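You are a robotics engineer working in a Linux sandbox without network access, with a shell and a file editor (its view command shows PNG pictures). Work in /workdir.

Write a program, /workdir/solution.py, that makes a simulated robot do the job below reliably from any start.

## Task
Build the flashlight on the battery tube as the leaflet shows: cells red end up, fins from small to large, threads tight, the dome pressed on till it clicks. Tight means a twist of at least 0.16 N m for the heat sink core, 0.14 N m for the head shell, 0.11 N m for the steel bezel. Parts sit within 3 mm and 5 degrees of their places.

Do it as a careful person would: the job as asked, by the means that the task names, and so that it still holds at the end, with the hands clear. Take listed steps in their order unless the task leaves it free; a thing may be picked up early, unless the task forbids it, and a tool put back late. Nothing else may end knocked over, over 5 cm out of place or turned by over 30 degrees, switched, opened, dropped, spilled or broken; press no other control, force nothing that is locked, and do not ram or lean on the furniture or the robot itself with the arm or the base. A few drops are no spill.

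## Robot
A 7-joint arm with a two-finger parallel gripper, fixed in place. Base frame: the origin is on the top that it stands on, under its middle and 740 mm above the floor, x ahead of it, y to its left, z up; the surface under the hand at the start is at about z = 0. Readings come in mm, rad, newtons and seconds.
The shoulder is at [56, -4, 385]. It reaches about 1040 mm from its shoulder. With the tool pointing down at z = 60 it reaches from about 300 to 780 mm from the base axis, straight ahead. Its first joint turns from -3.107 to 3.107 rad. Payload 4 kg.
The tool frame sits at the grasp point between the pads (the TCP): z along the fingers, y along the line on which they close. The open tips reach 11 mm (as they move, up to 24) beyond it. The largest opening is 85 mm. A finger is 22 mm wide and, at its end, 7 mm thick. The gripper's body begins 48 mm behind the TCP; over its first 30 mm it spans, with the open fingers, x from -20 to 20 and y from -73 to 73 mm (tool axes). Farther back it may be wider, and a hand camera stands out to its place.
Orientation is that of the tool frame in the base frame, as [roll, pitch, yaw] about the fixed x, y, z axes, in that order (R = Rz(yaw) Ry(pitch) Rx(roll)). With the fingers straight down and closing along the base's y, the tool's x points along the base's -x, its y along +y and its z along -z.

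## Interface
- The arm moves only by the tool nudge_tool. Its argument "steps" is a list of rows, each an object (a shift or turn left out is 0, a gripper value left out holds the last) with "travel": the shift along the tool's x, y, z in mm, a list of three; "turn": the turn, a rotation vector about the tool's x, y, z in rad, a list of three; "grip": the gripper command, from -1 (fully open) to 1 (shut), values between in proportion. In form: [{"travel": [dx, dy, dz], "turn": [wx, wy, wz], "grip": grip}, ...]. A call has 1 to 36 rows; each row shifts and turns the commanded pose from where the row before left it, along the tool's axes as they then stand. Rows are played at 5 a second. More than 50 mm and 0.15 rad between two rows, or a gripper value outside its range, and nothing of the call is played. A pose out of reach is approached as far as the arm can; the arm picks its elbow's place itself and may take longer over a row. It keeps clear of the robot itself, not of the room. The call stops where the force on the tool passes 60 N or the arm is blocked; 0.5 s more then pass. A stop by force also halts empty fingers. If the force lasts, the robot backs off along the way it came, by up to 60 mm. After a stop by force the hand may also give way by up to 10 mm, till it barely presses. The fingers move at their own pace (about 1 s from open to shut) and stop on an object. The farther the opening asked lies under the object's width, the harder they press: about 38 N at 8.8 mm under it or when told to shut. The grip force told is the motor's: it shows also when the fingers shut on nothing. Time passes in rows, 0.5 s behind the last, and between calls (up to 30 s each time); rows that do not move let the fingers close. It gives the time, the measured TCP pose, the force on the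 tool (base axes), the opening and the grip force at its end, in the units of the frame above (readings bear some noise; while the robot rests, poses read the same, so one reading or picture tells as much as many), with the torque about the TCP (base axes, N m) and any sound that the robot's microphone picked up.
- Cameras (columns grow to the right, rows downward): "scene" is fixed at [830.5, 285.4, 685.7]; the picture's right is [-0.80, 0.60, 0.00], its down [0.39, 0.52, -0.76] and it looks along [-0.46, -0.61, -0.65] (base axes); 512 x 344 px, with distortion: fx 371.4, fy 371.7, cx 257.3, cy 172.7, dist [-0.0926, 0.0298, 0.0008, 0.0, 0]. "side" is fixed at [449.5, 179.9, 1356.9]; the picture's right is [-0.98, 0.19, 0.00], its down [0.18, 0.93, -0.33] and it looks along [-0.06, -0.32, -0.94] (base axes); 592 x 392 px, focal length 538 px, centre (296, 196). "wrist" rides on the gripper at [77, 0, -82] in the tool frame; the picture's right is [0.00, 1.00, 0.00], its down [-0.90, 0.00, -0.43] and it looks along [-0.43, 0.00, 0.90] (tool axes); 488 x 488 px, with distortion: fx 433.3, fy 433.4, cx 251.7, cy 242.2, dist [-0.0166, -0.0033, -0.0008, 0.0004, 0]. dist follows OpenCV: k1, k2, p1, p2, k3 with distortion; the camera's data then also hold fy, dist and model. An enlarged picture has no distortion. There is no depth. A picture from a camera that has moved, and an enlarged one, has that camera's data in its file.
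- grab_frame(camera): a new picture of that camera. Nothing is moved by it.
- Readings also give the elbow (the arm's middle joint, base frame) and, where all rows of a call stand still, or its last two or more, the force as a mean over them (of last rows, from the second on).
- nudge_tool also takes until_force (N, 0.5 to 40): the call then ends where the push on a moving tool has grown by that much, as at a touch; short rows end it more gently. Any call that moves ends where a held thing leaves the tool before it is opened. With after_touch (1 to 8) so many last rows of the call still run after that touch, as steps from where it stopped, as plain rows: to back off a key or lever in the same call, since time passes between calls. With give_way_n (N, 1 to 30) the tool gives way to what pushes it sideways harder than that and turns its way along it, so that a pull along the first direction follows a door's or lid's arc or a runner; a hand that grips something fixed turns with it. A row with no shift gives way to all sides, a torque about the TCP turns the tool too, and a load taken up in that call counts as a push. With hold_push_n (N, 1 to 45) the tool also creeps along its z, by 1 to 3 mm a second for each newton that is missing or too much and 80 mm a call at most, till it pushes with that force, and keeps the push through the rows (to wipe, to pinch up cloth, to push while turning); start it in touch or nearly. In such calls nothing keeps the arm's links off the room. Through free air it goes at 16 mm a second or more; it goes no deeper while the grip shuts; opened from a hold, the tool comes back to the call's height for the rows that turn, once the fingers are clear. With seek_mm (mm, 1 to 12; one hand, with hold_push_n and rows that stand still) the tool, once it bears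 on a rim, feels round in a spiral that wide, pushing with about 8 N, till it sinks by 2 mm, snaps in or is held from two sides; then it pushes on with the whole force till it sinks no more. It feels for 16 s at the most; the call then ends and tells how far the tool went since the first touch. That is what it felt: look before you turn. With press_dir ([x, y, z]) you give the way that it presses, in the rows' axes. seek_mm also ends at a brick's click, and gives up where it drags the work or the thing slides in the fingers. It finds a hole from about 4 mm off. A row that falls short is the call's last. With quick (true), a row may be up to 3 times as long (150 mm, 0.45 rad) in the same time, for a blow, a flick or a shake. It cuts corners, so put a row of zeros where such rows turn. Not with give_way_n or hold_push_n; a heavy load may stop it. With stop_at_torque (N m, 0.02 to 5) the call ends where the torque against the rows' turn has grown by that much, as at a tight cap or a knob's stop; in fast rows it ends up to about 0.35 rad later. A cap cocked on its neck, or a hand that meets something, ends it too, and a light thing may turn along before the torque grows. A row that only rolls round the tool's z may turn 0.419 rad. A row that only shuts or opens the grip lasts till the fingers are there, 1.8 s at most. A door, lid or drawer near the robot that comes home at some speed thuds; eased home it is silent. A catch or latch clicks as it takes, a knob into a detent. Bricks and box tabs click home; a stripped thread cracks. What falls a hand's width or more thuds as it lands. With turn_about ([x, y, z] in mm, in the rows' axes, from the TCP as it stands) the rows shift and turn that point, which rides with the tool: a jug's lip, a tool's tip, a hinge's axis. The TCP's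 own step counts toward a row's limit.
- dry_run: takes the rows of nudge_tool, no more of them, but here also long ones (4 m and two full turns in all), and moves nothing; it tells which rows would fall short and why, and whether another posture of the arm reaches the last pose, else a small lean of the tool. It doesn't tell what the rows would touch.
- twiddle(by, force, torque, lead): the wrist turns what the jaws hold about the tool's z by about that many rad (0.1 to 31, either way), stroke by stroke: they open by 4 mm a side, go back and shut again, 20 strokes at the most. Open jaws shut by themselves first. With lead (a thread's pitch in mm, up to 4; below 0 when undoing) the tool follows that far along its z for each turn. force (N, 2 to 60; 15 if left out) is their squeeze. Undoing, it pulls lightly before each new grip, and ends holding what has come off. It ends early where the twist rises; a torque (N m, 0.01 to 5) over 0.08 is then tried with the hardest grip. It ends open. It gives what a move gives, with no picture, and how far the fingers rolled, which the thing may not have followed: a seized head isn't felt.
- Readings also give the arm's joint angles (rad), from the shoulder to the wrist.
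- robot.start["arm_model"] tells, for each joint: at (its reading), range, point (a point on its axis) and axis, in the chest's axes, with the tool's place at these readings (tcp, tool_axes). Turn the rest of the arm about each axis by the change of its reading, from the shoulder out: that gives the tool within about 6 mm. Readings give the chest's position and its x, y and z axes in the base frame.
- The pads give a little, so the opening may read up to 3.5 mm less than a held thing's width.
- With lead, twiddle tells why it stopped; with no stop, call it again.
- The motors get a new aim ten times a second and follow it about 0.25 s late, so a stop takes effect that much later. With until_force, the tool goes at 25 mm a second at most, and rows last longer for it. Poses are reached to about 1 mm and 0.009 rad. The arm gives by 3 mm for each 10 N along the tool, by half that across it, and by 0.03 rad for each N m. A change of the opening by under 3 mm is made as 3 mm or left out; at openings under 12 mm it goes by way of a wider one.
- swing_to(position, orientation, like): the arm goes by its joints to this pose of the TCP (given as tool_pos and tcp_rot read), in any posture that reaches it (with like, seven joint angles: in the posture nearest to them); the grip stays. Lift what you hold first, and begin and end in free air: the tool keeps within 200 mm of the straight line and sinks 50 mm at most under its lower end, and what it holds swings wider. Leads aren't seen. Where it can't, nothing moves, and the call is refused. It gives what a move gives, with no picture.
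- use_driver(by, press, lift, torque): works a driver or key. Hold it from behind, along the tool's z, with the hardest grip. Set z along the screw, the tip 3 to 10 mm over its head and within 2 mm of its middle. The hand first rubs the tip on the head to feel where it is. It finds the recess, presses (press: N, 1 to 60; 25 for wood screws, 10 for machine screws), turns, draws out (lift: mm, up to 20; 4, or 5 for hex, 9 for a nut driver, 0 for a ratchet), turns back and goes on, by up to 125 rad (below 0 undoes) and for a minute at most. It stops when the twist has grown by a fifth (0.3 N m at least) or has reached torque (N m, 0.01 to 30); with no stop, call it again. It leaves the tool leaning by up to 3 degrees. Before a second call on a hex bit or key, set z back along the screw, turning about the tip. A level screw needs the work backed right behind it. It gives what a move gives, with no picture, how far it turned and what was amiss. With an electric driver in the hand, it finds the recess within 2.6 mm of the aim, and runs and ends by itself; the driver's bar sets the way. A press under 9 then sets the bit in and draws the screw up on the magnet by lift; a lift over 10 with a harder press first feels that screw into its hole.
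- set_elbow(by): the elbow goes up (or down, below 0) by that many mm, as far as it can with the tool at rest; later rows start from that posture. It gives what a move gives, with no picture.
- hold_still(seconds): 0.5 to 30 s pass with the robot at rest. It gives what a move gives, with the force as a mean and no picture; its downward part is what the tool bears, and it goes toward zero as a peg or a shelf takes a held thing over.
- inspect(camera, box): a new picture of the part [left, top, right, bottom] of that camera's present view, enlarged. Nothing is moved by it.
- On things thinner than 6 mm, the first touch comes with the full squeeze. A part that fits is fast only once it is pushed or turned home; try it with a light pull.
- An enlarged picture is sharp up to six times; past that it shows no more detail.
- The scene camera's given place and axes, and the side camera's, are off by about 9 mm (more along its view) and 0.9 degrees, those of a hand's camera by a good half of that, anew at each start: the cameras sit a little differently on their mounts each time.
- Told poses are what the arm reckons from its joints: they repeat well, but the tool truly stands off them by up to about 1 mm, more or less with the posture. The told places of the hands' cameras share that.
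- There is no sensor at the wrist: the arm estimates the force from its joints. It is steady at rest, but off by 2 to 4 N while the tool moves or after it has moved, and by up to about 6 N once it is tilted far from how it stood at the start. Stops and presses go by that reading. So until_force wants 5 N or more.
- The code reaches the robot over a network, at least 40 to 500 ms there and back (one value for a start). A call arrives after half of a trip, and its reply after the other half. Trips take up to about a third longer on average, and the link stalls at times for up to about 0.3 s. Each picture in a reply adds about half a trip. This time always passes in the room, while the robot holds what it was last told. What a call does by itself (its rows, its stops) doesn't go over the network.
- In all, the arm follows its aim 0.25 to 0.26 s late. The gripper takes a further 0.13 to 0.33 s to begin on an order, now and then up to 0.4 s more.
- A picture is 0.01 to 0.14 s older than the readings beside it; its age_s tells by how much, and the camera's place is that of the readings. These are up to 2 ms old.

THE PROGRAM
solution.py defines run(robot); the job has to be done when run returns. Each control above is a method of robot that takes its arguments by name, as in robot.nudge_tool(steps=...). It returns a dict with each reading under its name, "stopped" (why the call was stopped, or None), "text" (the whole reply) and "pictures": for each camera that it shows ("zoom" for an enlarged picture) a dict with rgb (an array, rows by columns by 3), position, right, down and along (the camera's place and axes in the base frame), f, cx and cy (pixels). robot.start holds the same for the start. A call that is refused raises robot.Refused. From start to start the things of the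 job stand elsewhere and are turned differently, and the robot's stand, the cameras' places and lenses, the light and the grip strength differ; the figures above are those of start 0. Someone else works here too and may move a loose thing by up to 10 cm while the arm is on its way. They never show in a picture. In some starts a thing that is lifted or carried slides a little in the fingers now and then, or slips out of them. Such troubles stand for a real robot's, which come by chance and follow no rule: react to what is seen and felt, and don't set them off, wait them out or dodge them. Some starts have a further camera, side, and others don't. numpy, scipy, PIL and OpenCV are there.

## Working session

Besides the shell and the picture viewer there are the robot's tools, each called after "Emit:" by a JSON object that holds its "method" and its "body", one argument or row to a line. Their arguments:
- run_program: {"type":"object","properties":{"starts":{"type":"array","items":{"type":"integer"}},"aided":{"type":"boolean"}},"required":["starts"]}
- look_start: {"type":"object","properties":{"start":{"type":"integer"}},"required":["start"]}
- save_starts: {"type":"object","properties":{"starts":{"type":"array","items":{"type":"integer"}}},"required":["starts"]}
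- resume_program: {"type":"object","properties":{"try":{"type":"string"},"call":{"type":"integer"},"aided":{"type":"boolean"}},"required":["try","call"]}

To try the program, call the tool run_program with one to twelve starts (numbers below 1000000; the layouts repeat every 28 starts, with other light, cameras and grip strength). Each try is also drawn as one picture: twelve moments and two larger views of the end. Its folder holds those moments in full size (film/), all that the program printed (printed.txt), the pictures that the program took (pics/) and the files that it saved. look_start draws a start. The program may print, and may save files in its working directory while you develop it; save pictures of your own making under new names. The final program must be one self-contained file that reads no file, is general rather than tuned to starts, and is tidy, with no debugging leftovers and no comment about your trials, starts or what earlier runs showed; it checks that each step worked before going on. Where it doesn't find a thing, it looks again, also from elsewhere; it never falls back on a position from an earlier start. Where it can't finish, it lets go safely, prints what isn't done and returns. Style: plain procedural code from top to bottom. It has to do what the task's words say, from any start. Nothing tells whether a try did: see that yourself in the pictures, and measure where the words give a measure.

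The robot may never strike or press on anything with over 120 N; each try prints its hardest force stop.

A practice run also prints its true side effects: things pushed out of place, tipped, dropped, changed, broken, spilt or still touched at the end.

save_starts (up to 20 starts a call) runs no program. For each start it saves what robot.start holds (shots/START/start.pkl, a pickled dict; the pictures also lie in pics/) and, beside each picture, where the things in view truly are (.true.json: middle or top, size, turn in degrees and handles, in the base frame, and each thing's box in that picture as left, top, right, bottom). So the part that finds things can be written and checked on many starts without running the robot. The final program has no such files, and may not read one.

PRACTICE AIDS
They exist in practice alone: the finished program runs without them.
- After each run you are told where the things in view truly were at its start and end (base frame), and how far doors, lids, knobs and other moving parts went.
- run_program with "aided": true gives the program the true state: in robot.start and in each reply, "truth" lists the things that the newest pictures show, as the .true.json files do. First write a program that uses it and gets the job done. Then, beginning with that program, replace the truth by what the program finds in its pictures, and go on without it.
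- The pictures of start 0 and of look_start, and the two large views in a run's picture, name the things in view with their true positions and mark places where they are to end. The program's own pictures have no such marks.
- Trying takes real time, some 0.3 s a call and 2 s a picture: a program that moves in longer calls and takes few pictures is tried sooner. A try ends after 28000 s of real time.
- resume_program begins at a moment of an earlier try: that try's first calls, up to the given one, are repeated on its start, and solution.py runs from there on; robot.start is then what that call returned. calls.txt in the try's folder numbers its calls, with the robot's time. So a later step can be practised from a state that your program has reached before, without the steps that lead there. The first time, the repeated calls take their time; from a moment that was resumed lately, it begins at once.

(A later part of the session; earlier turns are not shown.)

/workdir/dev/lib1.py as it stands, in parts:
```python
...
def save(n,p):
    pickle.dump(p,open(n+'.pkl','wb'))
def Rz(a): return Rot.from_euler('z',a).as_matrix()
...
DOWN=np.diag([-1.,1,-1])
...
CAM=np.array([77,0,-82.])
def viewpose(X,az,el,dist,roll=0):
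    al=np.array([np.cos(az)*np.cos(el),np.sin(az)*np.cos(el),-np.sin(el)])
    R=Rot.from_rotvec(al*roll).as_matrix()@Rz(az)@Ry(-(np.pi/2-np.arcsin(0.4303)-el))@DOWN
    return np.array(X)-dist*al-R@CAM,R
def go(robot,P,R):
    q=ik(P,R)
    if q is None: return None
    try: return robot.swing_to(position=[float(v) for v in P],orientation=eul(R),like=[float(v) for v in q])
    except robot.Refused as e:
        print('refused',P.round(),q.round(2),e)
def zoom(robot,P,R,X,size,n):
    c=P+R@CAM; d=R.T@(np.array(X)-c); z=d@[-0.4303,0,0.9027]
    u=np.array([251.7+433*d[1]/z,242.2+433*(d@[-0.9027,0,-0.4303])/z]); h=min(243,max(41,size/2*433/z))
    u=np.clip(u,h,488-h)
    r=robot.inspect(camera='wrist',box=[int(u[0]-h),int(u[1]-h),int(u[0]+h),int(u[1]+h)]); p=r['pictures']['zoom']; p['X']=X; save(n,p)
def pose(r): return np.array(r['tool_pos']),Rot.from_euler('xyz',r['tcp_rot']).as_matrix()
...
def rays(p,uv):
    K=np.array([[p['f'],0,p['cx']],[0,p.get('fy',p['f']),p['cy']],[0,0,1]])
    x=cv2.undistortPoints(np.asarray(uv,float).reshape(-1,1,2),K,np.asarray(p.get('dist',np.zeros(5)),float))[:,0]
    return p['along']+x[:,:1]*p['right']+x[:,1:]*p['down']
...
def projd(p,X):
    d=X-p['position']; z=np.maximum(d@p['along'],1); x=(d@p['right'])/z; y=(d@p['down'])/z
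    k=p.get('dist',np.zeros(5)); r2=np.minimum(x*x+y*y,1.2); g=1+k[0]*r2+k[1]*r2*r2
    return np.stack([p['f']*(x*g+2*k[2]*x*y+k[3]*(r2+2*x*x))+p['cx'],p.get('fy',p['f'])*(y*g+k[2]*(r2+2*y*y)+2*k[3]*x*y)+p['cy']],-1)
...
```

Emit:
{"method": "run_program", "body": {
  "starts": [0,12]
}}

```text
start 0: the program ran to its end; ended at 63 s after 37 calls; force stops 0; side effects: none; picture: runs/010_start0/film.png
truly, at the start (base frame, mm): yellow cell middle [406.0, -414.0, 38.0], turned -177.0 degrees; yellow cell middle [358.0, -417.0, 38.0], turned -137.0 degrees; yellow cell middle [270.0, -89.0, 33.0], turned -133.0 degrees; driver board middle [635.0, -105.0, 7.0], turned 36.0 degrees; dimmer ring middle [444.0, -323.0, 9.0], turned -33.0 degrees; spacer ring middle [669.0, -257.0, 17.0], turned 179.0 degrees; small copper fin middle [584.0, -337.0, 18.0], turned 179.0 degrees; spacer ring middle [668.0, -339.0, 17.0], turned 179.0 degrees; medium copper fin middle [583.0, -419.0, 18.0], turned 179.0 degrees; spacer ring middle [667.0, -421.0, 17.0], turned 179.0 degrees; large copper fin middle [585.0, -255.0, 18.0], turned 179.0 degrees; led pill middle [367.0, -155.0, 7.0], turned 94.0 degrees; reflector middle [30.0, -422.0, 22.0], turned 156.0 degrees; glow gasket middle [135.0, -333.0, 15.0], turned -180.0 degrees; domed lens middle [135.0, -251.0, 19.0], turned -180.0 degrees; heat sink core middle [503.0, -205.0, 25.0], turned 106.0 degrees
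truly, at the end (base frame, mm): yellow cell middle [406.0, -414.0, 38.0], turned -177.0 degrees; yellow cell middle [358.0, -417.0, 38.0], turned -137.0 degrees; yellow cell middle [270.0, -89.0, 33.0], turned -133.0 degrees; driver board middle [635.0, -105.0, 7.0], turned 36.0 degrees; dimmer ring middle [444.0, -323.0, 9.0], turned -33.0 degrees; spacer ring middle [669.0, -257.0, 17.0], turned 179.0 degrees; small copper fin middle [584.0, -337.0, 18.0], turned 179.0 degrees; spacer ring middle [668.0, -339.0, 17.0], turned 179.0 degrees; medium copper fin middle [583.0, -419.0, 18.0], turned 179.0 degrees; spacer ring middle [667.0, -421.0, 17.0], turned 179.0 degrees; large copper fin middle [585.0, -255.0, 18.0], turned 179.0 degrees; led pill middle [367.0, -155.0, 7.0], turned 94.0 degrees; centring ring middle [219.0, -333.0, 17.0], turned -180.0 degrees; reflector middle [30.0, -422.0, 22.0], turned 156.0 degrees; glow gasket middle [135.0, -333.0, 15.0], turned -180.0 degrees; domed lens middle [135.0, -251.0, 19.0], turned -180.0 degrees
4.2 [-1.02  0.08  0.    2.13  0.38  1.37 -2.25] [-0.932, 0.073, 0.098, 2.131, 0.379, 1.365, -2.239]
5.6 [-0.87 -0.    0.    2.06  0.18  1.34 -2.32] [-0.836, -0.003, 0.03, 2.065, 0.182, 1.34, -2.316]
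8.6 [-0.04  0.23  0.    1.84  0.41  1.31 -2.21] [-0.075, 0.232, -0.038, 1.841, 0.412, 1.311, -2.213]
10.8 [ 0.01  0.44  0.    1.54  0.48  1.21 -1.76] [0.014, 0.44, 0.014, 1.534, 0.471, 1.21, -1.754]
13.4 [-0.04  0.66  0.    1.15  0.42  1.12 -1.15] [-0.033, 0.665, 0.023, 1.143, 0.4, 1.117, -1.134]
15.7 [-0.44  0.81  0.    0.87  0.28  1.11 -0.69] [-0.45, 0.81, -0.01, 0.862, 0.278, 1.114, -0.679]
18.4 [-0.6   0.42  0.    1.57  0.27  0.77 -0.6 ] [-0.609, 0.414, -0.002, 1.574, 0.265, 0.761, -0.595]
20.2 [-0.78  0.15  0.    1.94  0.35  0.68 -0.76] [-0.763, 0.148, 0.03, 1.951, 0.342, 0.672, -0.745]
22.0 [-1.15 -0.05  0.    2.16  0.3   0.64 -0.63] [-1.138, -0.049, 0.023, 2.166, 0.293, 0.632, -0.616]
23.8 [-1.55 -0.06  0.    2.17  0.37  0.67 -0.79] [-1.511, -0.059, 0.042, 2.171, 0.37, 0.674, -0.792]

start 12: the program ran to its end; ended at 67 s after 37 calls; force stops 0; side effects: none; picture: runs/010_start12/film.png
truly, at the start (base frame, mm): yellow cell middle [249.0, 489.0, 33.0], turned -29.0 degrees; yellow cell middle [526.0, 467.0, 33.0], turned -114.0 degrees; yellow cell middle [588.0, 348.0, 33.0], turned -5.0 degrees; driver board middle [155.0, 346.0, 7.0], turned -165.0 degrees; dimmer ring middle [137.0, 435.0, 5.0], turned -155.0 degrees; spacer ring middle [251.0, 251.0, 17.0], turned 0.0 degrees; small copper fin middle [335.0, 333.0, 18.0], turned 0.0 degrees; spacer ring middle [251.0, 333.0, 17.0], turned 0.0 degrees; medium copper fin middle [335.0, 415.0, 18.0], turned 0.0 degrees; spacer ring middle [251.0, 415.0, 17.0], turned 0.0 degrees; large copper fin middle [335.0, 251.0, 18.0], turned 0.0 degrees; led pill middle [421.0, 168.0, 7.0], turned -14.0 degrees; centring ring middle [681.0, 333.0, 17.0], turned 0.0 degrees; reflector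 middle [612.0, 67.0, 16.0], turned 179.0 degrees; glow gasket middle [765.0, 333.0, 15.0], turned 0.0 degrees; domed lens middle [765.0, 251.0, 19.0], turned 0.0 degrees
truly, at the end (base frame, mm): yellow cell middle [249.0, 489.0, 33.0], turned -29.0 degrees; yellow cell middle [526.0, 467.0, 33.0], turned -114.0 degrees; yellow cell middle [588.0, 348.0, 33.0], turned -5.0 degrees; driver board middle [155.0, 346.0, 7.0], turned -165.0 degrees; dimmer ring middle [137.0, 435.0, 5.0], turned -155.0 degrees; spacer ring middle [251.0, 251.0, 17.0], turned 0.0 degrees; small copper fin middle [335.0, 333.0, 18.0], turned 0.0 degrees; spacer ring middle [251.0, 333.0, 17.0], turned 0.0 degrees; medium copper fin middle [335.0, 415.0, 18.0], turned 0.0 degrees; spacer ring middle [251.0, 415.0, 17.0], turned 0.0 degrees; large copper fin middle [335.0, 251.0, 18.0], turned 0.0 degrees; led pill middle [421.0, 168.0, 7.0], turned -14.0 degrees; centring ring middle [681.0, 333.0, 17.0], turned 0.0 degrees; reflector middle [612.0, 67.0, 16.0], turned 179.0 degrees; glow gasket middle [765.0, 333.0, 15.0], turned 0.0 degrees; domed lens middle [765.0, 251.0, 19.0], turned 0.0 degrees
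7.1 [ 0.05  0.87  0.    0.86 -0.4   0.94  0.91] [0.047, 0.869, -0.017, 0.857, -0.386, 0.942, 0.908]
9.0 [ 0.12  0.64  0.    1.18 -0.33  0.98  0.8 ] [0.112, 0.642, -0.002, 1.183, -0.33, 0.981, 0.813]
11.6 [ 0.18  0.25  0.    1.82 -0.38  0.74  0.85] [0.155, 0.246, -0.019, 1.826, -0.377, 0.73, 0.853]
13.6 [ 0.34 -0.16  0.    2.26 -0.31  0.66  0.65] [0.34, -0.161, -0.002, 2.255, -0.298, 0.663, 0.646]
17.3 [ 0.16 -0.36  0.    2.38 -0.5   1.1   1.63] [0.195, -0.365, 0.028, 2.384, -0.489, 1.094, 1.62]
20.2 [ 0.92  0.2   0.    1.88 -0.51  0.94  1.46] [0.927, 0.201, 0.012, 1.887, -0.513, 0.939, 1.463]
22.0 [ 0.69  0.31  0.    1.73 -0.45  0.86  1.14] [0.705, 0.312, 0.023, 1.73, -0.459, 0.866, 1.147]
24.0 [ 0.53  0.56  0.    1.33 -0.38  0.96  0.95] [0.531, 0.564, 0.005, 1.325, -0.379, 0.965, 0.958]
26.8 [ 0.5   0.86  0.    0.76 -0.14  1.1   0.32] [0.503, 0.869, 0.017, 0.747, -0.157, 1.107, 0.332]
28.6 [ 0.43  1.05  0.    0.49 -0.06  0.99  0.11] [0.431, 1.054, 0.009, 0.478, -0.075, 0.998, 0.115]
```

```bash
cd /workdir; cat runs/010_start0/printed.txt | head -8; cat > dev/mosaic.py <<'E'
import sys; sys.path.insert(0,'/workdir/dev')
from lib1 import *
def mosaic(d,z=10,res=1.0):
    S=pickle.load(open(d+'/survey.pkl','rb'))
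    a,b=np.meshgrid(np.arange(-620,620,res),np.arange(400,-420,-res))
    G=np.concatenate([S['c']+a[...,None]*S['u']+b[...,None]*S['v'],np.full(a.shape+(1,),z)],-1)
    best=np.full(a.shape,1e9); out=np.zeros(a.shape+(3,),np.uint8)
    for p in S['views']:
        uv=projd(p,G).astype(np.float32); im=cv2.remap(p['rgb'],uv[...,0],uv[...,1],cv2.INTER_CUBIC)
        ok=(uv.min(-1)>2)&(uv.max(-1)<485)&~((uv[...,1]>305)&(abs(uv[...,0]-247)>145))
        cost=np.where(ok,np.hypot(G[...,0]-p['position'][0],G[...,1]-p['position'][1]),1e9)
        m=cost<best; out[m]=im[m]; best[m]=cost[m]
    return out,S
if __name__=='__main__':
    cv2.imwrite('dev/a.png',np.vstack([mosaic(d)[0] for d in sys.argv[1:]])[:,:,::-1])
    for d in sys.argv[1:]:
        S=pickle.load(open(d+'/survey.pkl','rb')); print(S['c'],S['u'],S['v'])
E
python3 dev/mosaic.py runs/010_start0 runs/010_start12
```

```text
4.2 [-1.02  0.08  0.    2.13  0.38  1.37 -2.25] [-0.932, 0.073, 0.098, 2.131, 0.379, 1.365, -2.239]
5.6 [-0.87 -0.    0.    2.06  0.18  1.34 -2.32] [-0.836, -0.003, 0.03, 2.065, 0.182, 1.34, -2.316]
8.6 [-0.04  0.23  0.    1.84  0.41  1.31 -2.21] [-0.075, 0.232, -0.038, 1.841, 0.412, 1.311, -2.213]
10.8 [ 0.01  0.44  0.    1.54  0.48  1.21 -1.76] [0.014, 0.44, 0.014, 1.534, 0.471, 1.21, -1.754]
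13.4 [-0.04  0.66  0.    1.15  0.42  1.12 -1.15] [-0.033, 0.665, 0.023, 1.143, 0.4, 1.117, -1.134]
15.7 [-0.44  0.81  0.    0.87  0.28  1.11 -0.69] [-0.45, 0.81, -0.01, 0.862, 0.278, 1.114, -0.679]
18.4 [-0.6   0.42  0.    1.57  0.27  0.77 -0.6 ] [-0.609, 0.414, -0.002, 1.574, 0.265, 0.761, -0.595]
20.2 [-0.78  0.15  0.    1.94  0.35  0.68 -0.76] [-0.763, 0.148, 0.03, 1.951, 0.342, 0.672, -0.745]
[ 343.11290741 -329.23404694] [ 0.99967001 -0.02568798] [0.02568798 0.99967001]
[553.75       354.99992371] [-0.99992998  0.01183385] [-0.01183385 -0.99992998]
```

View /workdir/dev/a.png

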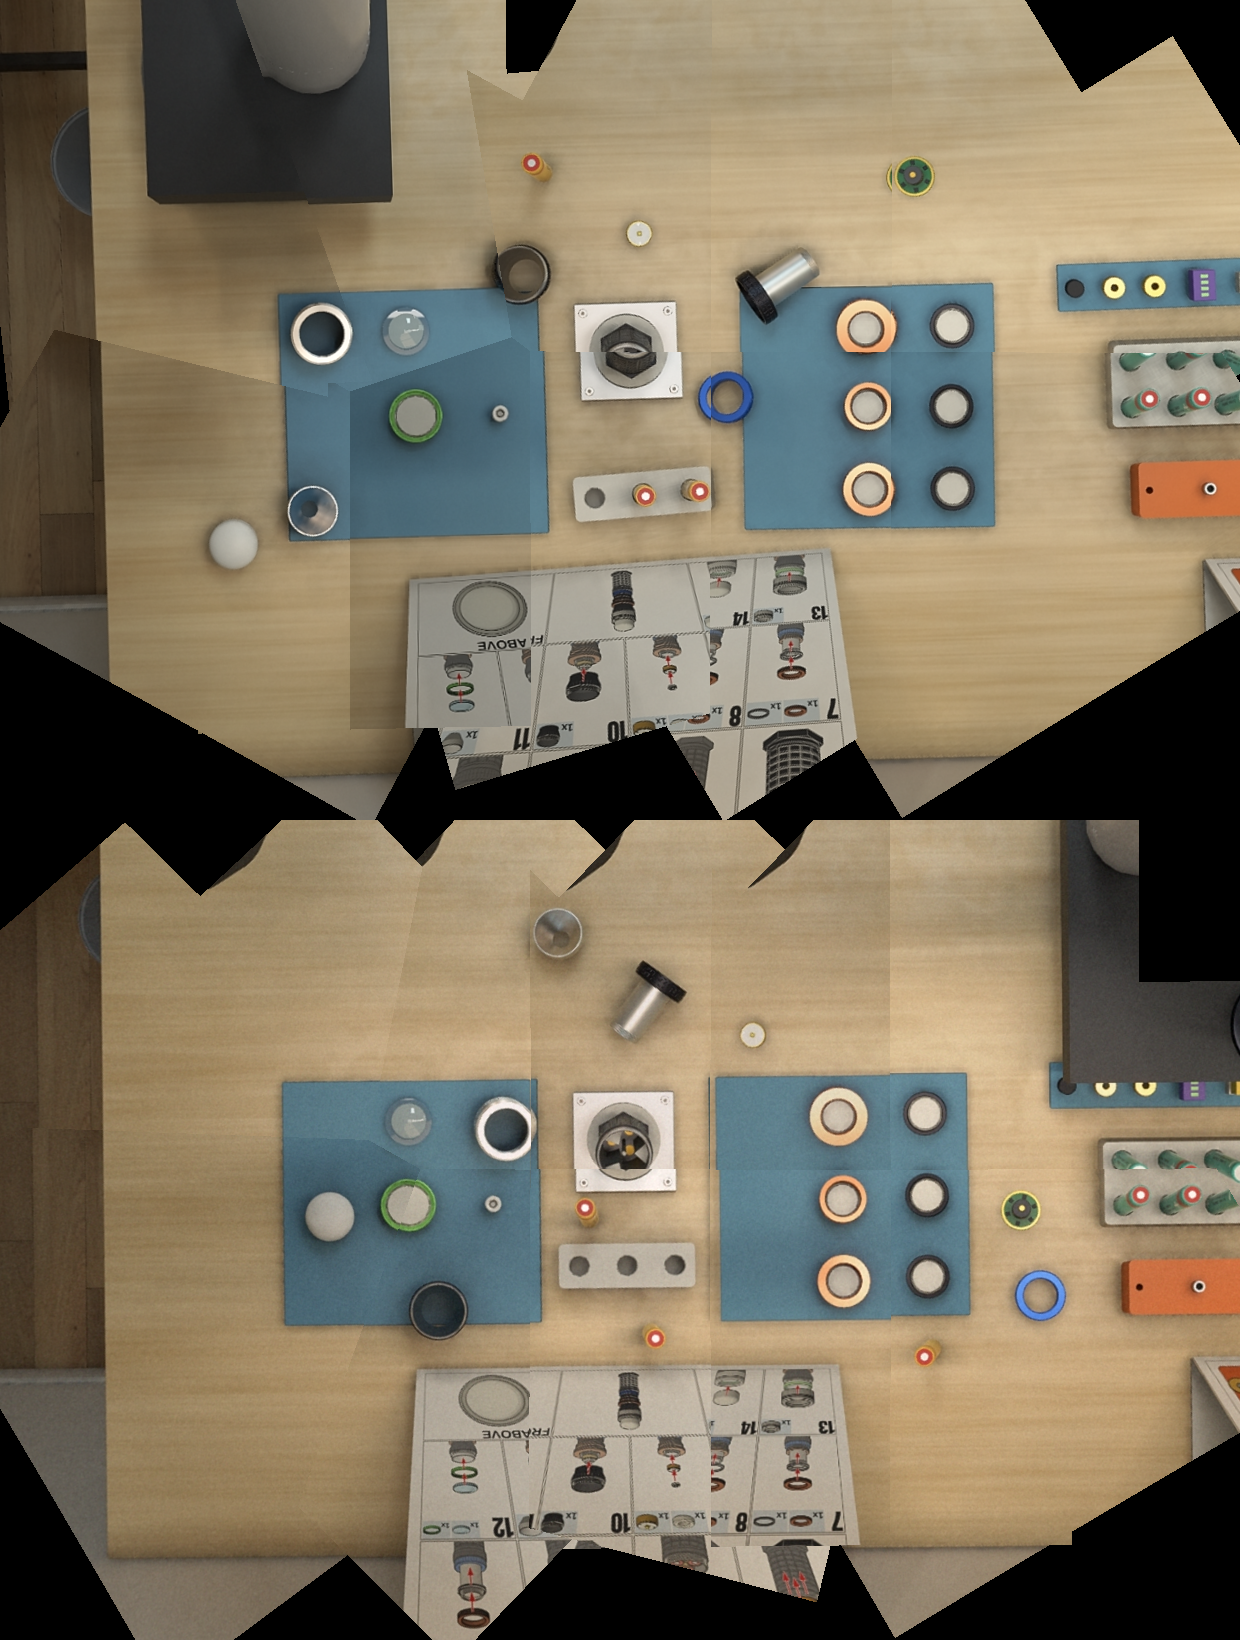

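```bash
cd /workdir; cat > dev/pgrid.py <<'E'
import sys,cv2,numpy as np,pickle
def grid(out,ims,cols,size,labels=None):
    I=[]
    for k,im in enumerate(ims):
        s=size/max(im.shape[:2]); im=cv2.resize(im,None,fx=s,fy=s,interpolation=cv2.INTER_AREA if s<1 else cv2.INTER_CUBIC)
        c=np.zeros((size,size,3),np.uint8); c[:min(size,im.shape[0]),:min(size,im.shape[1])]=im[:size,:size]
        if labels: cv2.putText(c,str(labels[k]),(4,16),0,0.5,(255,255,0),1)
        I.append(c)
    while len(I)%cols: I.append(I[0]*0)
    cv2.imwrite(out,np.vstack([np.hstack(I[i:i+cols]) for i in range(0,len(I),cols)])[:,:,::-1])
if __name__=='__main__':
    fs=sys.argv[4:]
    grid(sys.argv[1],[pickle.load(open(f,'rb'))['rgb'] for f in fs],int(sys.argv[2]),int(sys.argv[3]),[f.split('/')[-1][:-4] for f in fs])
E
python3 dev/pgrid.py dev/a.png 4 380 runs/010_start12/cal?.pkl
```

```text
(no output)
```

View /workdir/dev/a.png

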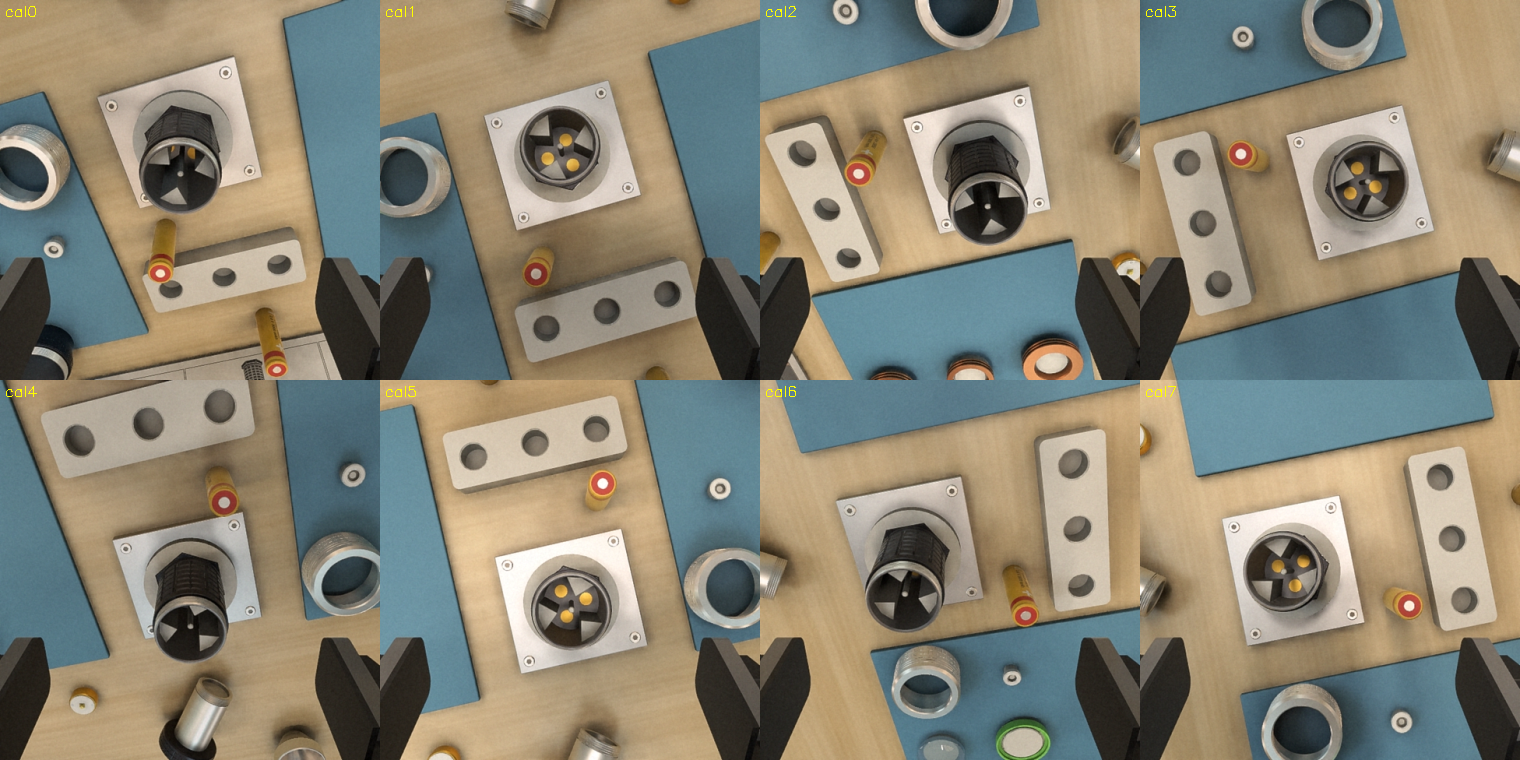

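```bash
cd /workdir; cat > dev/ba.py <<'E'
import sys,glob; sys.path.insert(0,'/workdir/dev')
from lib1 import *
from scipy.optimize import least_squares
np.set_printoptions(precision=3,suppress=True,linewidth=160)
def axes(p):
    M=np.stack([p['right'],p['down'],p['along']],1); u,_,v=np.linalg.svd(M); return u@v
def corr(p,c):
    M=axes(p); q=dict(p); q['position']=p['position']+M@c[:3]; M=M@Rot.from_rotvec(c[3:6]).as_matrix()
    q['right'],q['down'],q['along']=M.T; return q
def sift_cal(V,verbose=True):
    sift=cv2.SIFT_create(contrastThreshold=0.02,enable_precise_upscale=True); K=[]
    for p in V:
        k,d=sift.detectAndCompute(cv2.cvtColor(p['rgb'],cv2.COLOR_RGB2GRAY),None)
        uv=np.array([x.pt for x in k]); r=rays(p,uv)@axes(p); K.append((r/np.linalg.norm(r,axis=1)[:,None],d))
    A=[];Ms=np.array([axes(p) for p in V]); Ps=np.array([p['position'] for p in V])
    bf=cv2.BFMatcher()
    for i in range(len(V)):
        for j in range(i):
            if np.linalg.norm(Ps[i]-Ps[j])<40: continue
            for a,b in bf.knnMatch(K[i][1],K[j][1],k=2):
                if a.distance<0.7*b.distance: A.append((i,j,*K[i][0][a.queryIdx],*K[j][0][a.trainIdx]))
    A=np.array(A); I,J=A[:,0].astype(int),A[:,1].astype(int)
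    def res(c,full=False):
        Rc=Rot.from_rotvec(c[3:]).as_matrix(); P=Ps+Ms@c[:3]; M=Ms@Rc
        a=np.einsum('nij,nj->ni',M[I],A[:,2:5]); b=np.einsum('nij,nj->ni',M[J],A[:,5:8]); n=np.cross(a,b); s=np.linalg.norm(n,axis=1)+1e-9
        d=P[J]-P[I]; e=(d*n).sum(1)/s; t=(np.cross(d,b)*n).sum(1)/s**2; X=P[I]+a*t[:,None]
        return (e,X,s) if full else e
    e,X,s=res(np.zeros(6),True); ok=(abs(e)<20)&(X[:,2]>-20)&(X[:,2]<300)&(s>0.15); A=A[ok];I=I[ok];J=J[ok]
    c=np.zeros(6)
    for sc in (3,1,0.4): c=least_squares(res,c,loss='cauchy',f_scale=sc,x_scale=[1,1,1,.003,.003,.003]).x
    e,X,s=res(c,True)
    if verbose: print(len(e),np.median(abs(e)),c[:3],np.degrees(c[3:]))
    return c
if __name__=='__main__':
    for d in sys.argv[1:]:
        S=pickle.load(open(d+'/survey.pkl','rb')); C=[pickle.load(open(f,'rb')) for f in sorted(glob.glob(d+'/cal?.pkl'))]
        sift_cal(S['views']); sift_cal(C); sift_cal(C+S['views'])
E
python3 dev/ba.py runs/010_start0 runs/010_start12
```

```text
158 0.8415266833135575 [ 4.173  4.21  -5.258] [-0.154 -0.166  0.235]
176 0.2231913381783974 [  0.645   0.328 275.093] [ 1.301 -7.771 25.376]
580 0.8750521585927975 [ 2.92   1.389 -5.335] [-0.636 -0.017  0.23 ]
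228 1.5794892875054276 [ 3.248  4.934 -8.627] [0.376 0.071 0.011]
266 0.2252210095741796 [ -0.198   0.133 278.856] [ -0.645  18.919 -70.867]
788 1.4574541276544046 [  2.287   0.959 -11.782] [-0.136  0.06  -0.057]
```

```bash
cd /workdir; cat > dev/ba2.py <<'E'
import sys,glob; sys.path.insert(0,'/workdir/dev')
from ba import *
from pgrid import grid
def top(p,c,z,half=64,res=0.25):
    a,b=np.meshgrid(np.arange(-half,half,res),np.arange(half,-half,-res)); G=np.stack([c[0]+a,c[1]+b,a*0+z],-1)
    uv=projd(p,G).astype(np.float32); return cv2.remap(p['rgb'],uv[...,0],uv[...,1],cv2.INTER_CUBIC)
if __name__=='__main__':
    ims=[]
    for d,T in (('runs/010_start12',(550,278)),('runs/010_start0',(350,-278))):
        C=[pickle.load(open(f,'rb')) for f in sorted(glob.glob(d+'/cal?.pkl'))]
        ims+=[top(C[k],T,6) for k in (1,4,5)]
    grid('dev/a.png',ims,3,512)
E
python3 dev/ba2.py
```

```text
(no output)
```

View /workdir/dev/a.png

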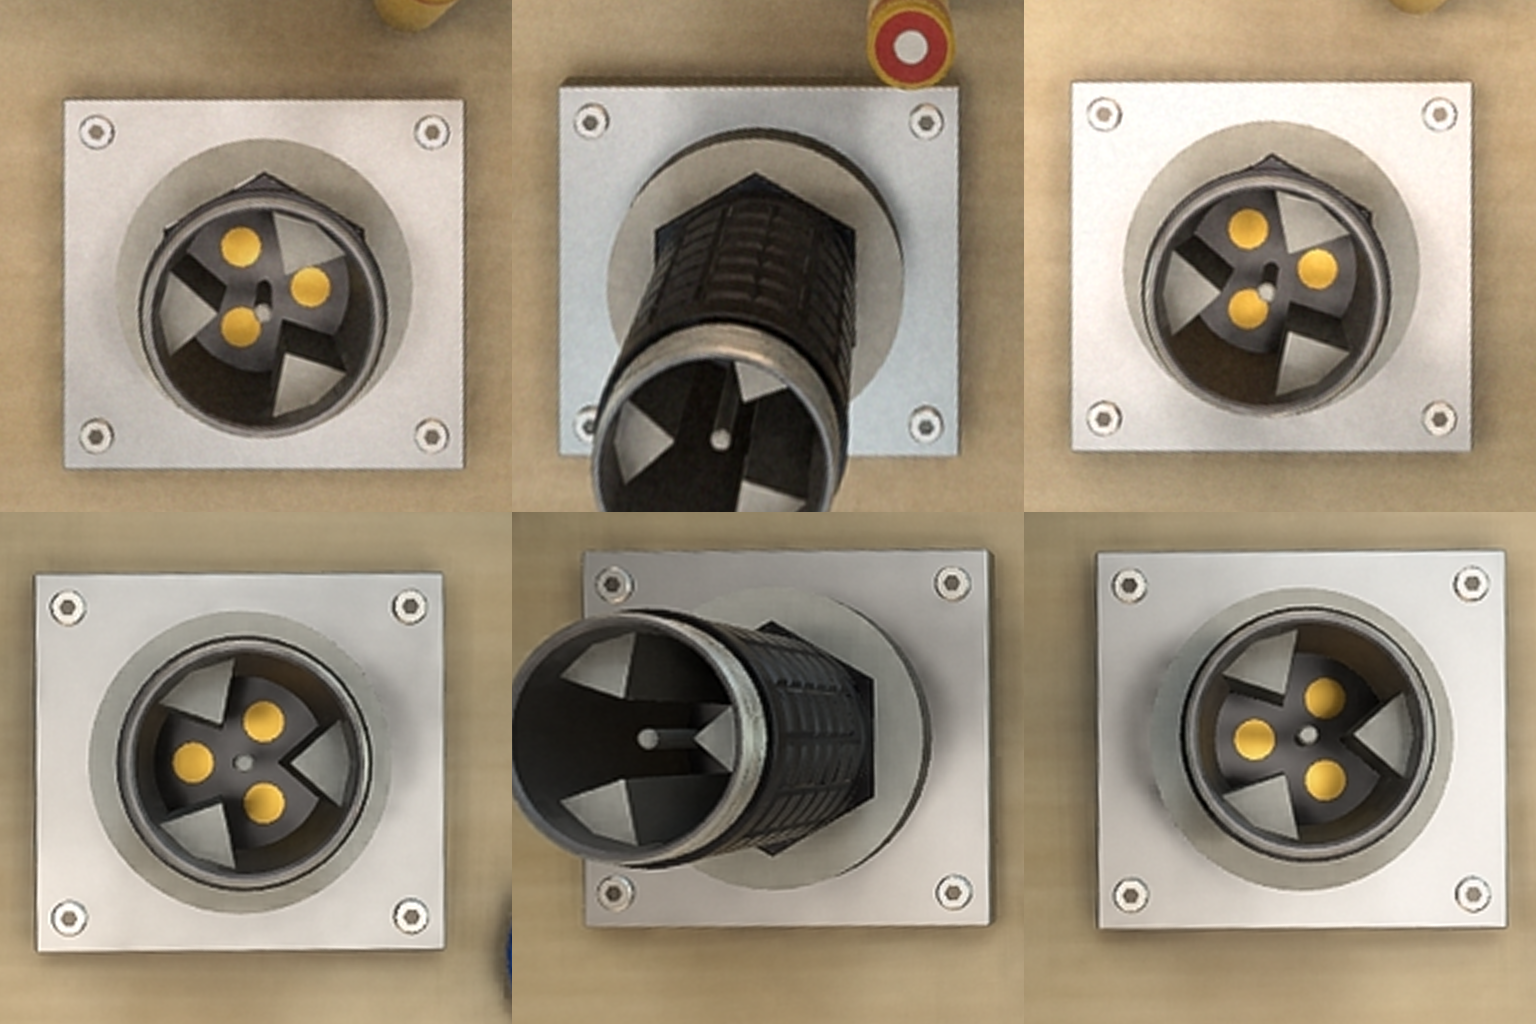

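```bash
cd /workdir; cat > dev/ba3.py <<'E'
import sys,glob; sys.path.insert(0,'/workdir/dev')
from ba2 import *
RES=0.25
def peak(m,c,r):
    x0,y0=int(c[0])-r,int(c[1])-r; s=m[y0:y0+2*r+1,x0:x0+2*r+1]; y,x=np.unravel_index(s.argmax(),s.shape); x+=x0;y+=y0
    dx=(m[y,x+1]-m[y,x-1])/2/(2*m[y,x]-m[y,x+1]-m[y,x-1]); dy=(m[y+1,x]-m[y-1,x])/2/(2*m[y,x]-m[y+1,x]-m[y-1,x])
    return np.array([x+dx,y+dy]),m[y,x]
def features(p,T,yaw):
    im=top(p,T,6,80).astype(np.float32); g=im.mean(-1)
    r=np.hypot(*np.mgrid[-22:23,-22:23])*RES
    t=np.interp(r,[0,1.6,2.2,3.7,4.2,4.8],[0.1,0.1,1,1,0.55,0.7]).astype(np.float32)
    m=np.pad(cv2.matchTemplate(g,t,cv2.TM_CCOEFF_NORMED),22)
    S=np.array([[42,38],[-42,38],[-42,-38],[42,-38]])@Rz(yaw)[:2,:2].T; px=np.stack([S[:,0]+80,80-S[:,1]],1)/RES
    tot=sum(np.roll(np.maximum(cv2.dilate(m,np.ones((9,9))),0.3),(-int(y-320),-int(x-320)),(0,1)) for x,y in px)
    y,x=np.unravel_index(tot[260:380,260:380].argmax(),(120,120)); sh=np.array([x-60,y-60])
    out={}
    W=lambda q:np.array([T[0]-80+q[0]*RES,T[1]+80-q[1]*RES,6])
    for k in range(4):
        q,v=peak(m,px[k]+sh,10)
        if v>0.6: out[k]=projd(p,W(q))
    ye=((im[...,0]-im[...,2])>90)&(im[...,1]>0.6*im[...,0])
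    n,l,st,ce=cv2.connectedComponentsWithStats(ye.astype(np.uint8))
    for i in range(1,n):
        d=(ce[i]-320-sh)*RES*[1,-1]
        if np.hypot(*d)<18 and 65<st[i,4]*RES**2<90 and abs(st[i,2]-st[i,3])<2:
            a=np.arctan2(d[1],d[0])-yaw-np.pi; out[4+int(np.round(a/2.094))%3]=projd(p,W(ce[i]))
    return out
def calib(C,T,yaw,verbose=True):
    Fs=[features(p,T,yaw) for p in C]
    def pts(x):
        a,b,zs,pr,zp=x[9:14]
        L=np.array([[a,b,zs],[-a,b,zs],[-a,-b,zs],[a,-b,zs]]+[[-pr*np.cos(k*2.0944),-pr*np.sin(k*2.0944),zp] for k in range(3)])
        return L@Rz(x[8]).T+[x[6],x[7],0]
    def res(x):
        X=pts(x); return np.concatenate([(projd(corr(p,x),X[list(f)])-np.array(list(f.values()))).ravel() for p,f in zip(C,Fs) if f])
    x=np.r_[np.zeros(6),T,yaw,42,38,6,11,12]
    s=least_squares(res,x,loss='soft_l1',f_scale=0.5,x_scale='jac'); x=s.x
    if verbose:
        print([list(f) for f in Fs]); print(x[:3],np.degrees(x[3:6]),x[6:],'rms px',s.fun.std())
        print(np.sqrt(np.diag(np.linalg.inv(s.jac.T@s.jac)))*s.fun.std())
    return x
if __name__=='__main__':
    for d,T,yaw in (('runs/010_start12',(550,278),np.pi),('runs/010_start0',(350,-278),0)):
        C=[pickle.load(open(f,'rb')) for f in sorted(glob.glob(d+'/cal?.pkl'))]
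        np.save(d+'/x.npy',calib(C,T,yaw))
E
python3 dev/ba3.py
```

```text
[[0, 1, 3], [0, 1, 2, 3, 5, 4, 6], [0, 1, 2, 3], [0, 1, 2, 3, 6], [1, 2, 3], [0, 1, 5, 4, 6], [0, 2, 3], [0, 1, 2]]
[  2.41    1.472 -17.549] [-0.036  0.061 -0.051] [549.874 272.139   3.141  43.881  39.823   9.588  11.732  16.632] rms px 0.1935272593224645
[ 0.597  0.681 16.147  0.002  0.002  0.003  0.193  1.461  0.003  2.391  2.167  1.689  0.643  1.52 ]
[[0, 1, 2, 3], [0, 1, 2, 3, 6, 4, 5], [0, 1, 2, 3], [0, 1, 2, 3, 6, 4], [0, 1, 2, 3], [0, 1, 2, 3, 4, 5], [0, 1, 2, 3], [0, 1, 2, 6, 4]]
[2.988 0.897 2.325] [-0.684 -0.032  0.158] [ 350.504 -273.762    0.001   41.878   38.006   10.667   11.299   14.964] rms px 0.221591211788566
[ 0.76   0.682 11.026  0.002  0.002  0.003  0.214  0.061  0.003  1.663  1.514  1.164  0.468  3.001]
```

```bash
cd /workdir; python3 - <<'E'
import re
s=open('dev/ba3.py').read()
s=s.replace("for p,f in zip(C,Fs) if f])","for p,f in zip(C,Fs) if f]+[W*(x[9:11]-[42,38])])").replace("verbose=True):","verbose=True,W=100):")
s=s.replace("        np.save(d+'/x.npy',calib(C,T,yaw))","        S=pickle.load(open(d+'/survey.pkl','rb'))['views']; S=[p for p in S if np.abs(projd(p,np.array([*T,0.]))-244).max()<190 and np.hypot(*(p['position'][:2]-T))<200]\n        np.save(d+'/x.npy',calib(C,T,yaw)); calib(C+S,T,yaw,W=0)")
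s=s.replace("(550,278)","(550,273)").replace("(350,-278)","(350,-273)")
open('dev/ba3.py','w').write(s)
E
python3 dev/ba3.py
```

```text
[[0, 1, 3], [0, 1, 2, 3, 5, 4, 6], [0, 1, 2, 3], [0, 1, 2, 3, 6], [1, 2, 3], [0, 1, 5, 4, 6], [0, 2, 3], [0, 1, 2]]
[ 2.426  1.26  -4.444] [-0.062  0.039 -0.073] [550.026 273.311   3.142  42.     38.     10.932  11.217  17.608] rms px 0.2117068287438599
[0.638 0.712 0.162 0.002 0.002 0.003 0.088 0.034 0.003 0.002 0.002 0.119 0.061 0.691]
[[0, 1, 3], [0, 1, 2, 3, 5, 4, 6], [0, 1, 2, 3], [0, 1, 2, 3, 6], [1, 2, 3], [0, 1, 5, 4, 6], [0, 2, 3], [0, 1, 2], [0, 1, 2, 3], [0, 1, 3], [0, 1, 2, 3]]
[  2.81    1.334 -11.739] [-0.055 -0.019 -0.073] [549.945 272.66    3.142  43.022  39.044  10.184  11.503  17.077] rms px 0.17320887278026928
[0.137 0.13  0.191 0.    0.    0.    0.023 0.028 0.001 0.032 0.031 0.096 0.051 0.576]
[[0, 1, 2, 3], [0, 1, 2, 3, 6, 4, 5], [0, 1, 2, 3], [0, 1, 2, 3, 6, 4], [0, 1, 2, 3], [0, 1, 2, 3, 4, 5], [0, 1, 2, 3], [0, 1, 2, 6, 4]]
[2.903 0.986 1.861] [-0.668 -0.017  0.178] [ 350.513 -273.761    0.001   42.      38.      10.62    11.316   14.973] rms px 0.23618598730243806
[0.785 0.743 0.179 0.002 0.003 0.003 0.027 0.033 0.004 0.002 0.002 0.115 0.112 3.051]
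[[0, 1, 2, 3], [0, 1, 2, 3, 6, 4, 5], [0, 1, 2, 3], [0, 1, 2, 3, 6, 4], [0, 1, 2, 3], [0, 1, 2, 3, 4, 5], [0, 1, 2, 3], [0, 1, 2, 6, 4], [0, 1, 2, 3], [0, 1, 2, 3]]
[ 2.794  1.144 -4.367] [-0.643  0.014  0.194] [ 350.635 -273.733    0.001   42.887   38.919    9.967   11.579   14.249] rms px 0.20350293132188052
[0.187 0.163 0.305 0.    0.001 0.001 0.023 0.022 0.001 0.048 0.045 0.101 0.098 2.672]
```

```bash
cd /workdir
cat dev/lib1.py > solution.py; cat >> solution.py <<'E'
def run(robot):
    r=robot.nudge_tool(steps=[{'travel':[0,0,-30]}]*1)
    L=[('tube',[550,273,50],130),('core',[526,138,25],115),('refl',[612,67,16],80),('pill',[421,168,7],55),('finL',[335,251,15],80),('finS',[335,333,15],80),('finM',[335,415,15],80),
       ('spacer',[251,333,15],70),('board',[155,346,7],70),('dimmer',[137,435,5],80),('cell',[588,348,35],95),('bezel',[668,262,20],90),('lens',[765,251,15],75),('gasket',[765,333,13],80),('cring',[681,333,13],45),
       ('shell',[737,443,20],90),('dome',[844,348,20],80)]
    for n,X,size in L:
        a0=np.arctan2(X[1],X[0]-60); k=0
        for el,azs in ((0.52,(0,0.4,-0.4,0.8,-0.8,1.2,-1.2,1.6,-1.6)),(0.85,(-0.7,0.7,-1.2,1.2,0.3)),(1.13,(1.3,-1.3,0.7,-0.7,0.3)),(1.5,(3,2,-2,1,-1,0.4))):
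            for az in azs:
                P,R=viewpose(X,a0+az,el,270)
                c=P+R@CAM
                if np.hypot(P[0]-60,P[1])<230 or np.hypot(c[0]-60,c[1])<230 or (P-300*R[:,2])[1]>480 and el<1: continue
                if go(robot,P,R):
                    zoom(robot,P,R,X,size,f'{n}_{k}'); k+=1; break
    # the gripper itself
    for k,(yaw,g) in enumerate(((0.9,-1),(0.9,0),(0.9,0.6),(0.9+1.57,0.6))):
        P=np.array([560,0,200.]); c=robot.start['pictures']['scene']
        az=np.arctan2(*(c['position']-P)[1::-1])
        go(robot,np.array([560,0,330.]),Rz(az+(np.pi if k<3 else np.pi/2))@DOWN); robot.nudge_tool(steps=[{'travel':[0,0,26]}]*5+[{'grip':g}])
        u=projd(c,P+[0,0,70]); save(f'grip{k}',robot.inspect(camera='scene',box=[int(u[0]-65),int(max(0,u[1]-65)),int(u[0]+65),int(u[1]+65)])['pictures']['zoom'])
E
```

```text
(no output)
```

Emit:
{"method": "run_program", "body": {
  "starts": [12]
}}

```text
start 12: the program ran to its end; ended at 493 s after 144 calls; force stops 0; side effects: none; picture: runs/011_start12/film.png
truly, at the start (base frame, mm): yellow cell middle [249.0, 489.0, 33.0], turned -29.0 degrees; yellow cell middle [526.0, 467.0, 33.0], turned -114.0 degrees; yellow cell middle [588.0, 348.0, 33.0], turned -5.0 degrees; driver board middle [155.0, 346.0, 7.0], turned -165.0 degrees; dimmer ring middle [137.0, 435.0, 5.0], turned -155.0 degrees; spacer ring middle [251.0, 251.0, 17.0], turned 0.0 degrees; small copper fin middle [335.0, 333.0, 18.0], turned 0.0 degrees; spacer ring middle [251.0, 333.0, 17.0], turned 0.0 degrees; medium copper fin middle [335.0, 415.0, 18.0], turned 0.0 degrees; spacer ring middle [251.0, 415.0, 17.0], turned 0.0 degrees; large copper fin middle [335.0, 251.0, 18.0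], turned 0.0 degrees; led pill middle [421.0, 168.0, 7.0], turned -14.0 degrees; centring ring middle [681.0, 333.0, 17.0], turned 0.0 degrees; reflector middle [612.0, 67.0, 16.0], turned 179.0 degrees; glow gasket middle [765.0, 333.0, 15.0], turned 0.0 degrees; domed lens middle [765.0, 251.0, 19.0], turned 0.0 degrees
truly, at the end (base frame, mm): yellow cell middle [249.0, 489.0, 33.0], turned -29.0 degrees; yellow cell middle [526.0, 467.0, 33.0], turned -114.0 degrees; yellow cell middle [588.0, 348.0, 33.0], turned -5.0 degrees; driver board middle [155.0, 346.0, 7.0], turned -165.0 degrees; dimmer ring middle [137.0, 435.0, 5.0], turned -155.0 degrees; spacer ring middle [251.0, 251.0, 17.0], turned 0.0 degrees; small copper fin middle [335.0, 333.0, 18.0], turned 0.0 degrees; spacer ring middle [251.0, 333.0, 17.0], turned 0.0 degrees; medium copper fin middle [335.0, 415.0, 18.0], turned 0.0 degrees; spacer ring middle [251.0, 415.0, 17.0], turned 0.0 degrees; large copper fin middle [335.0, 251.0, 18.0], turned 0.0 degrees; led pill middle [421.0, 168.0, 7.0], turned -14.0 degrees; centring ring middle [681.0, 333.0, 17.0], turned 0.0 degrees; reflector middle [612.0, 67.0, 16.0], turned 179.0 degrees; glow gasket middle [765.0, 333.0, 15.0], turned 0.0 degrees; domed lens middle [765.0, 251.0, 19.0], turned 0.0 degrees
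refused [ 88. 300. 152.] [1.74 0.48 0.   2.47 1.28 0.26 0.75] it found no way there; nothing moved
```

```bash
cd /workdir; d=$(ls -d runs/* | tail -1); python3 dev/pgrid.py dev/a.png 5 320 $d/*_0.pkl $d/grip[023].pkl
```

```text
(no output)
```

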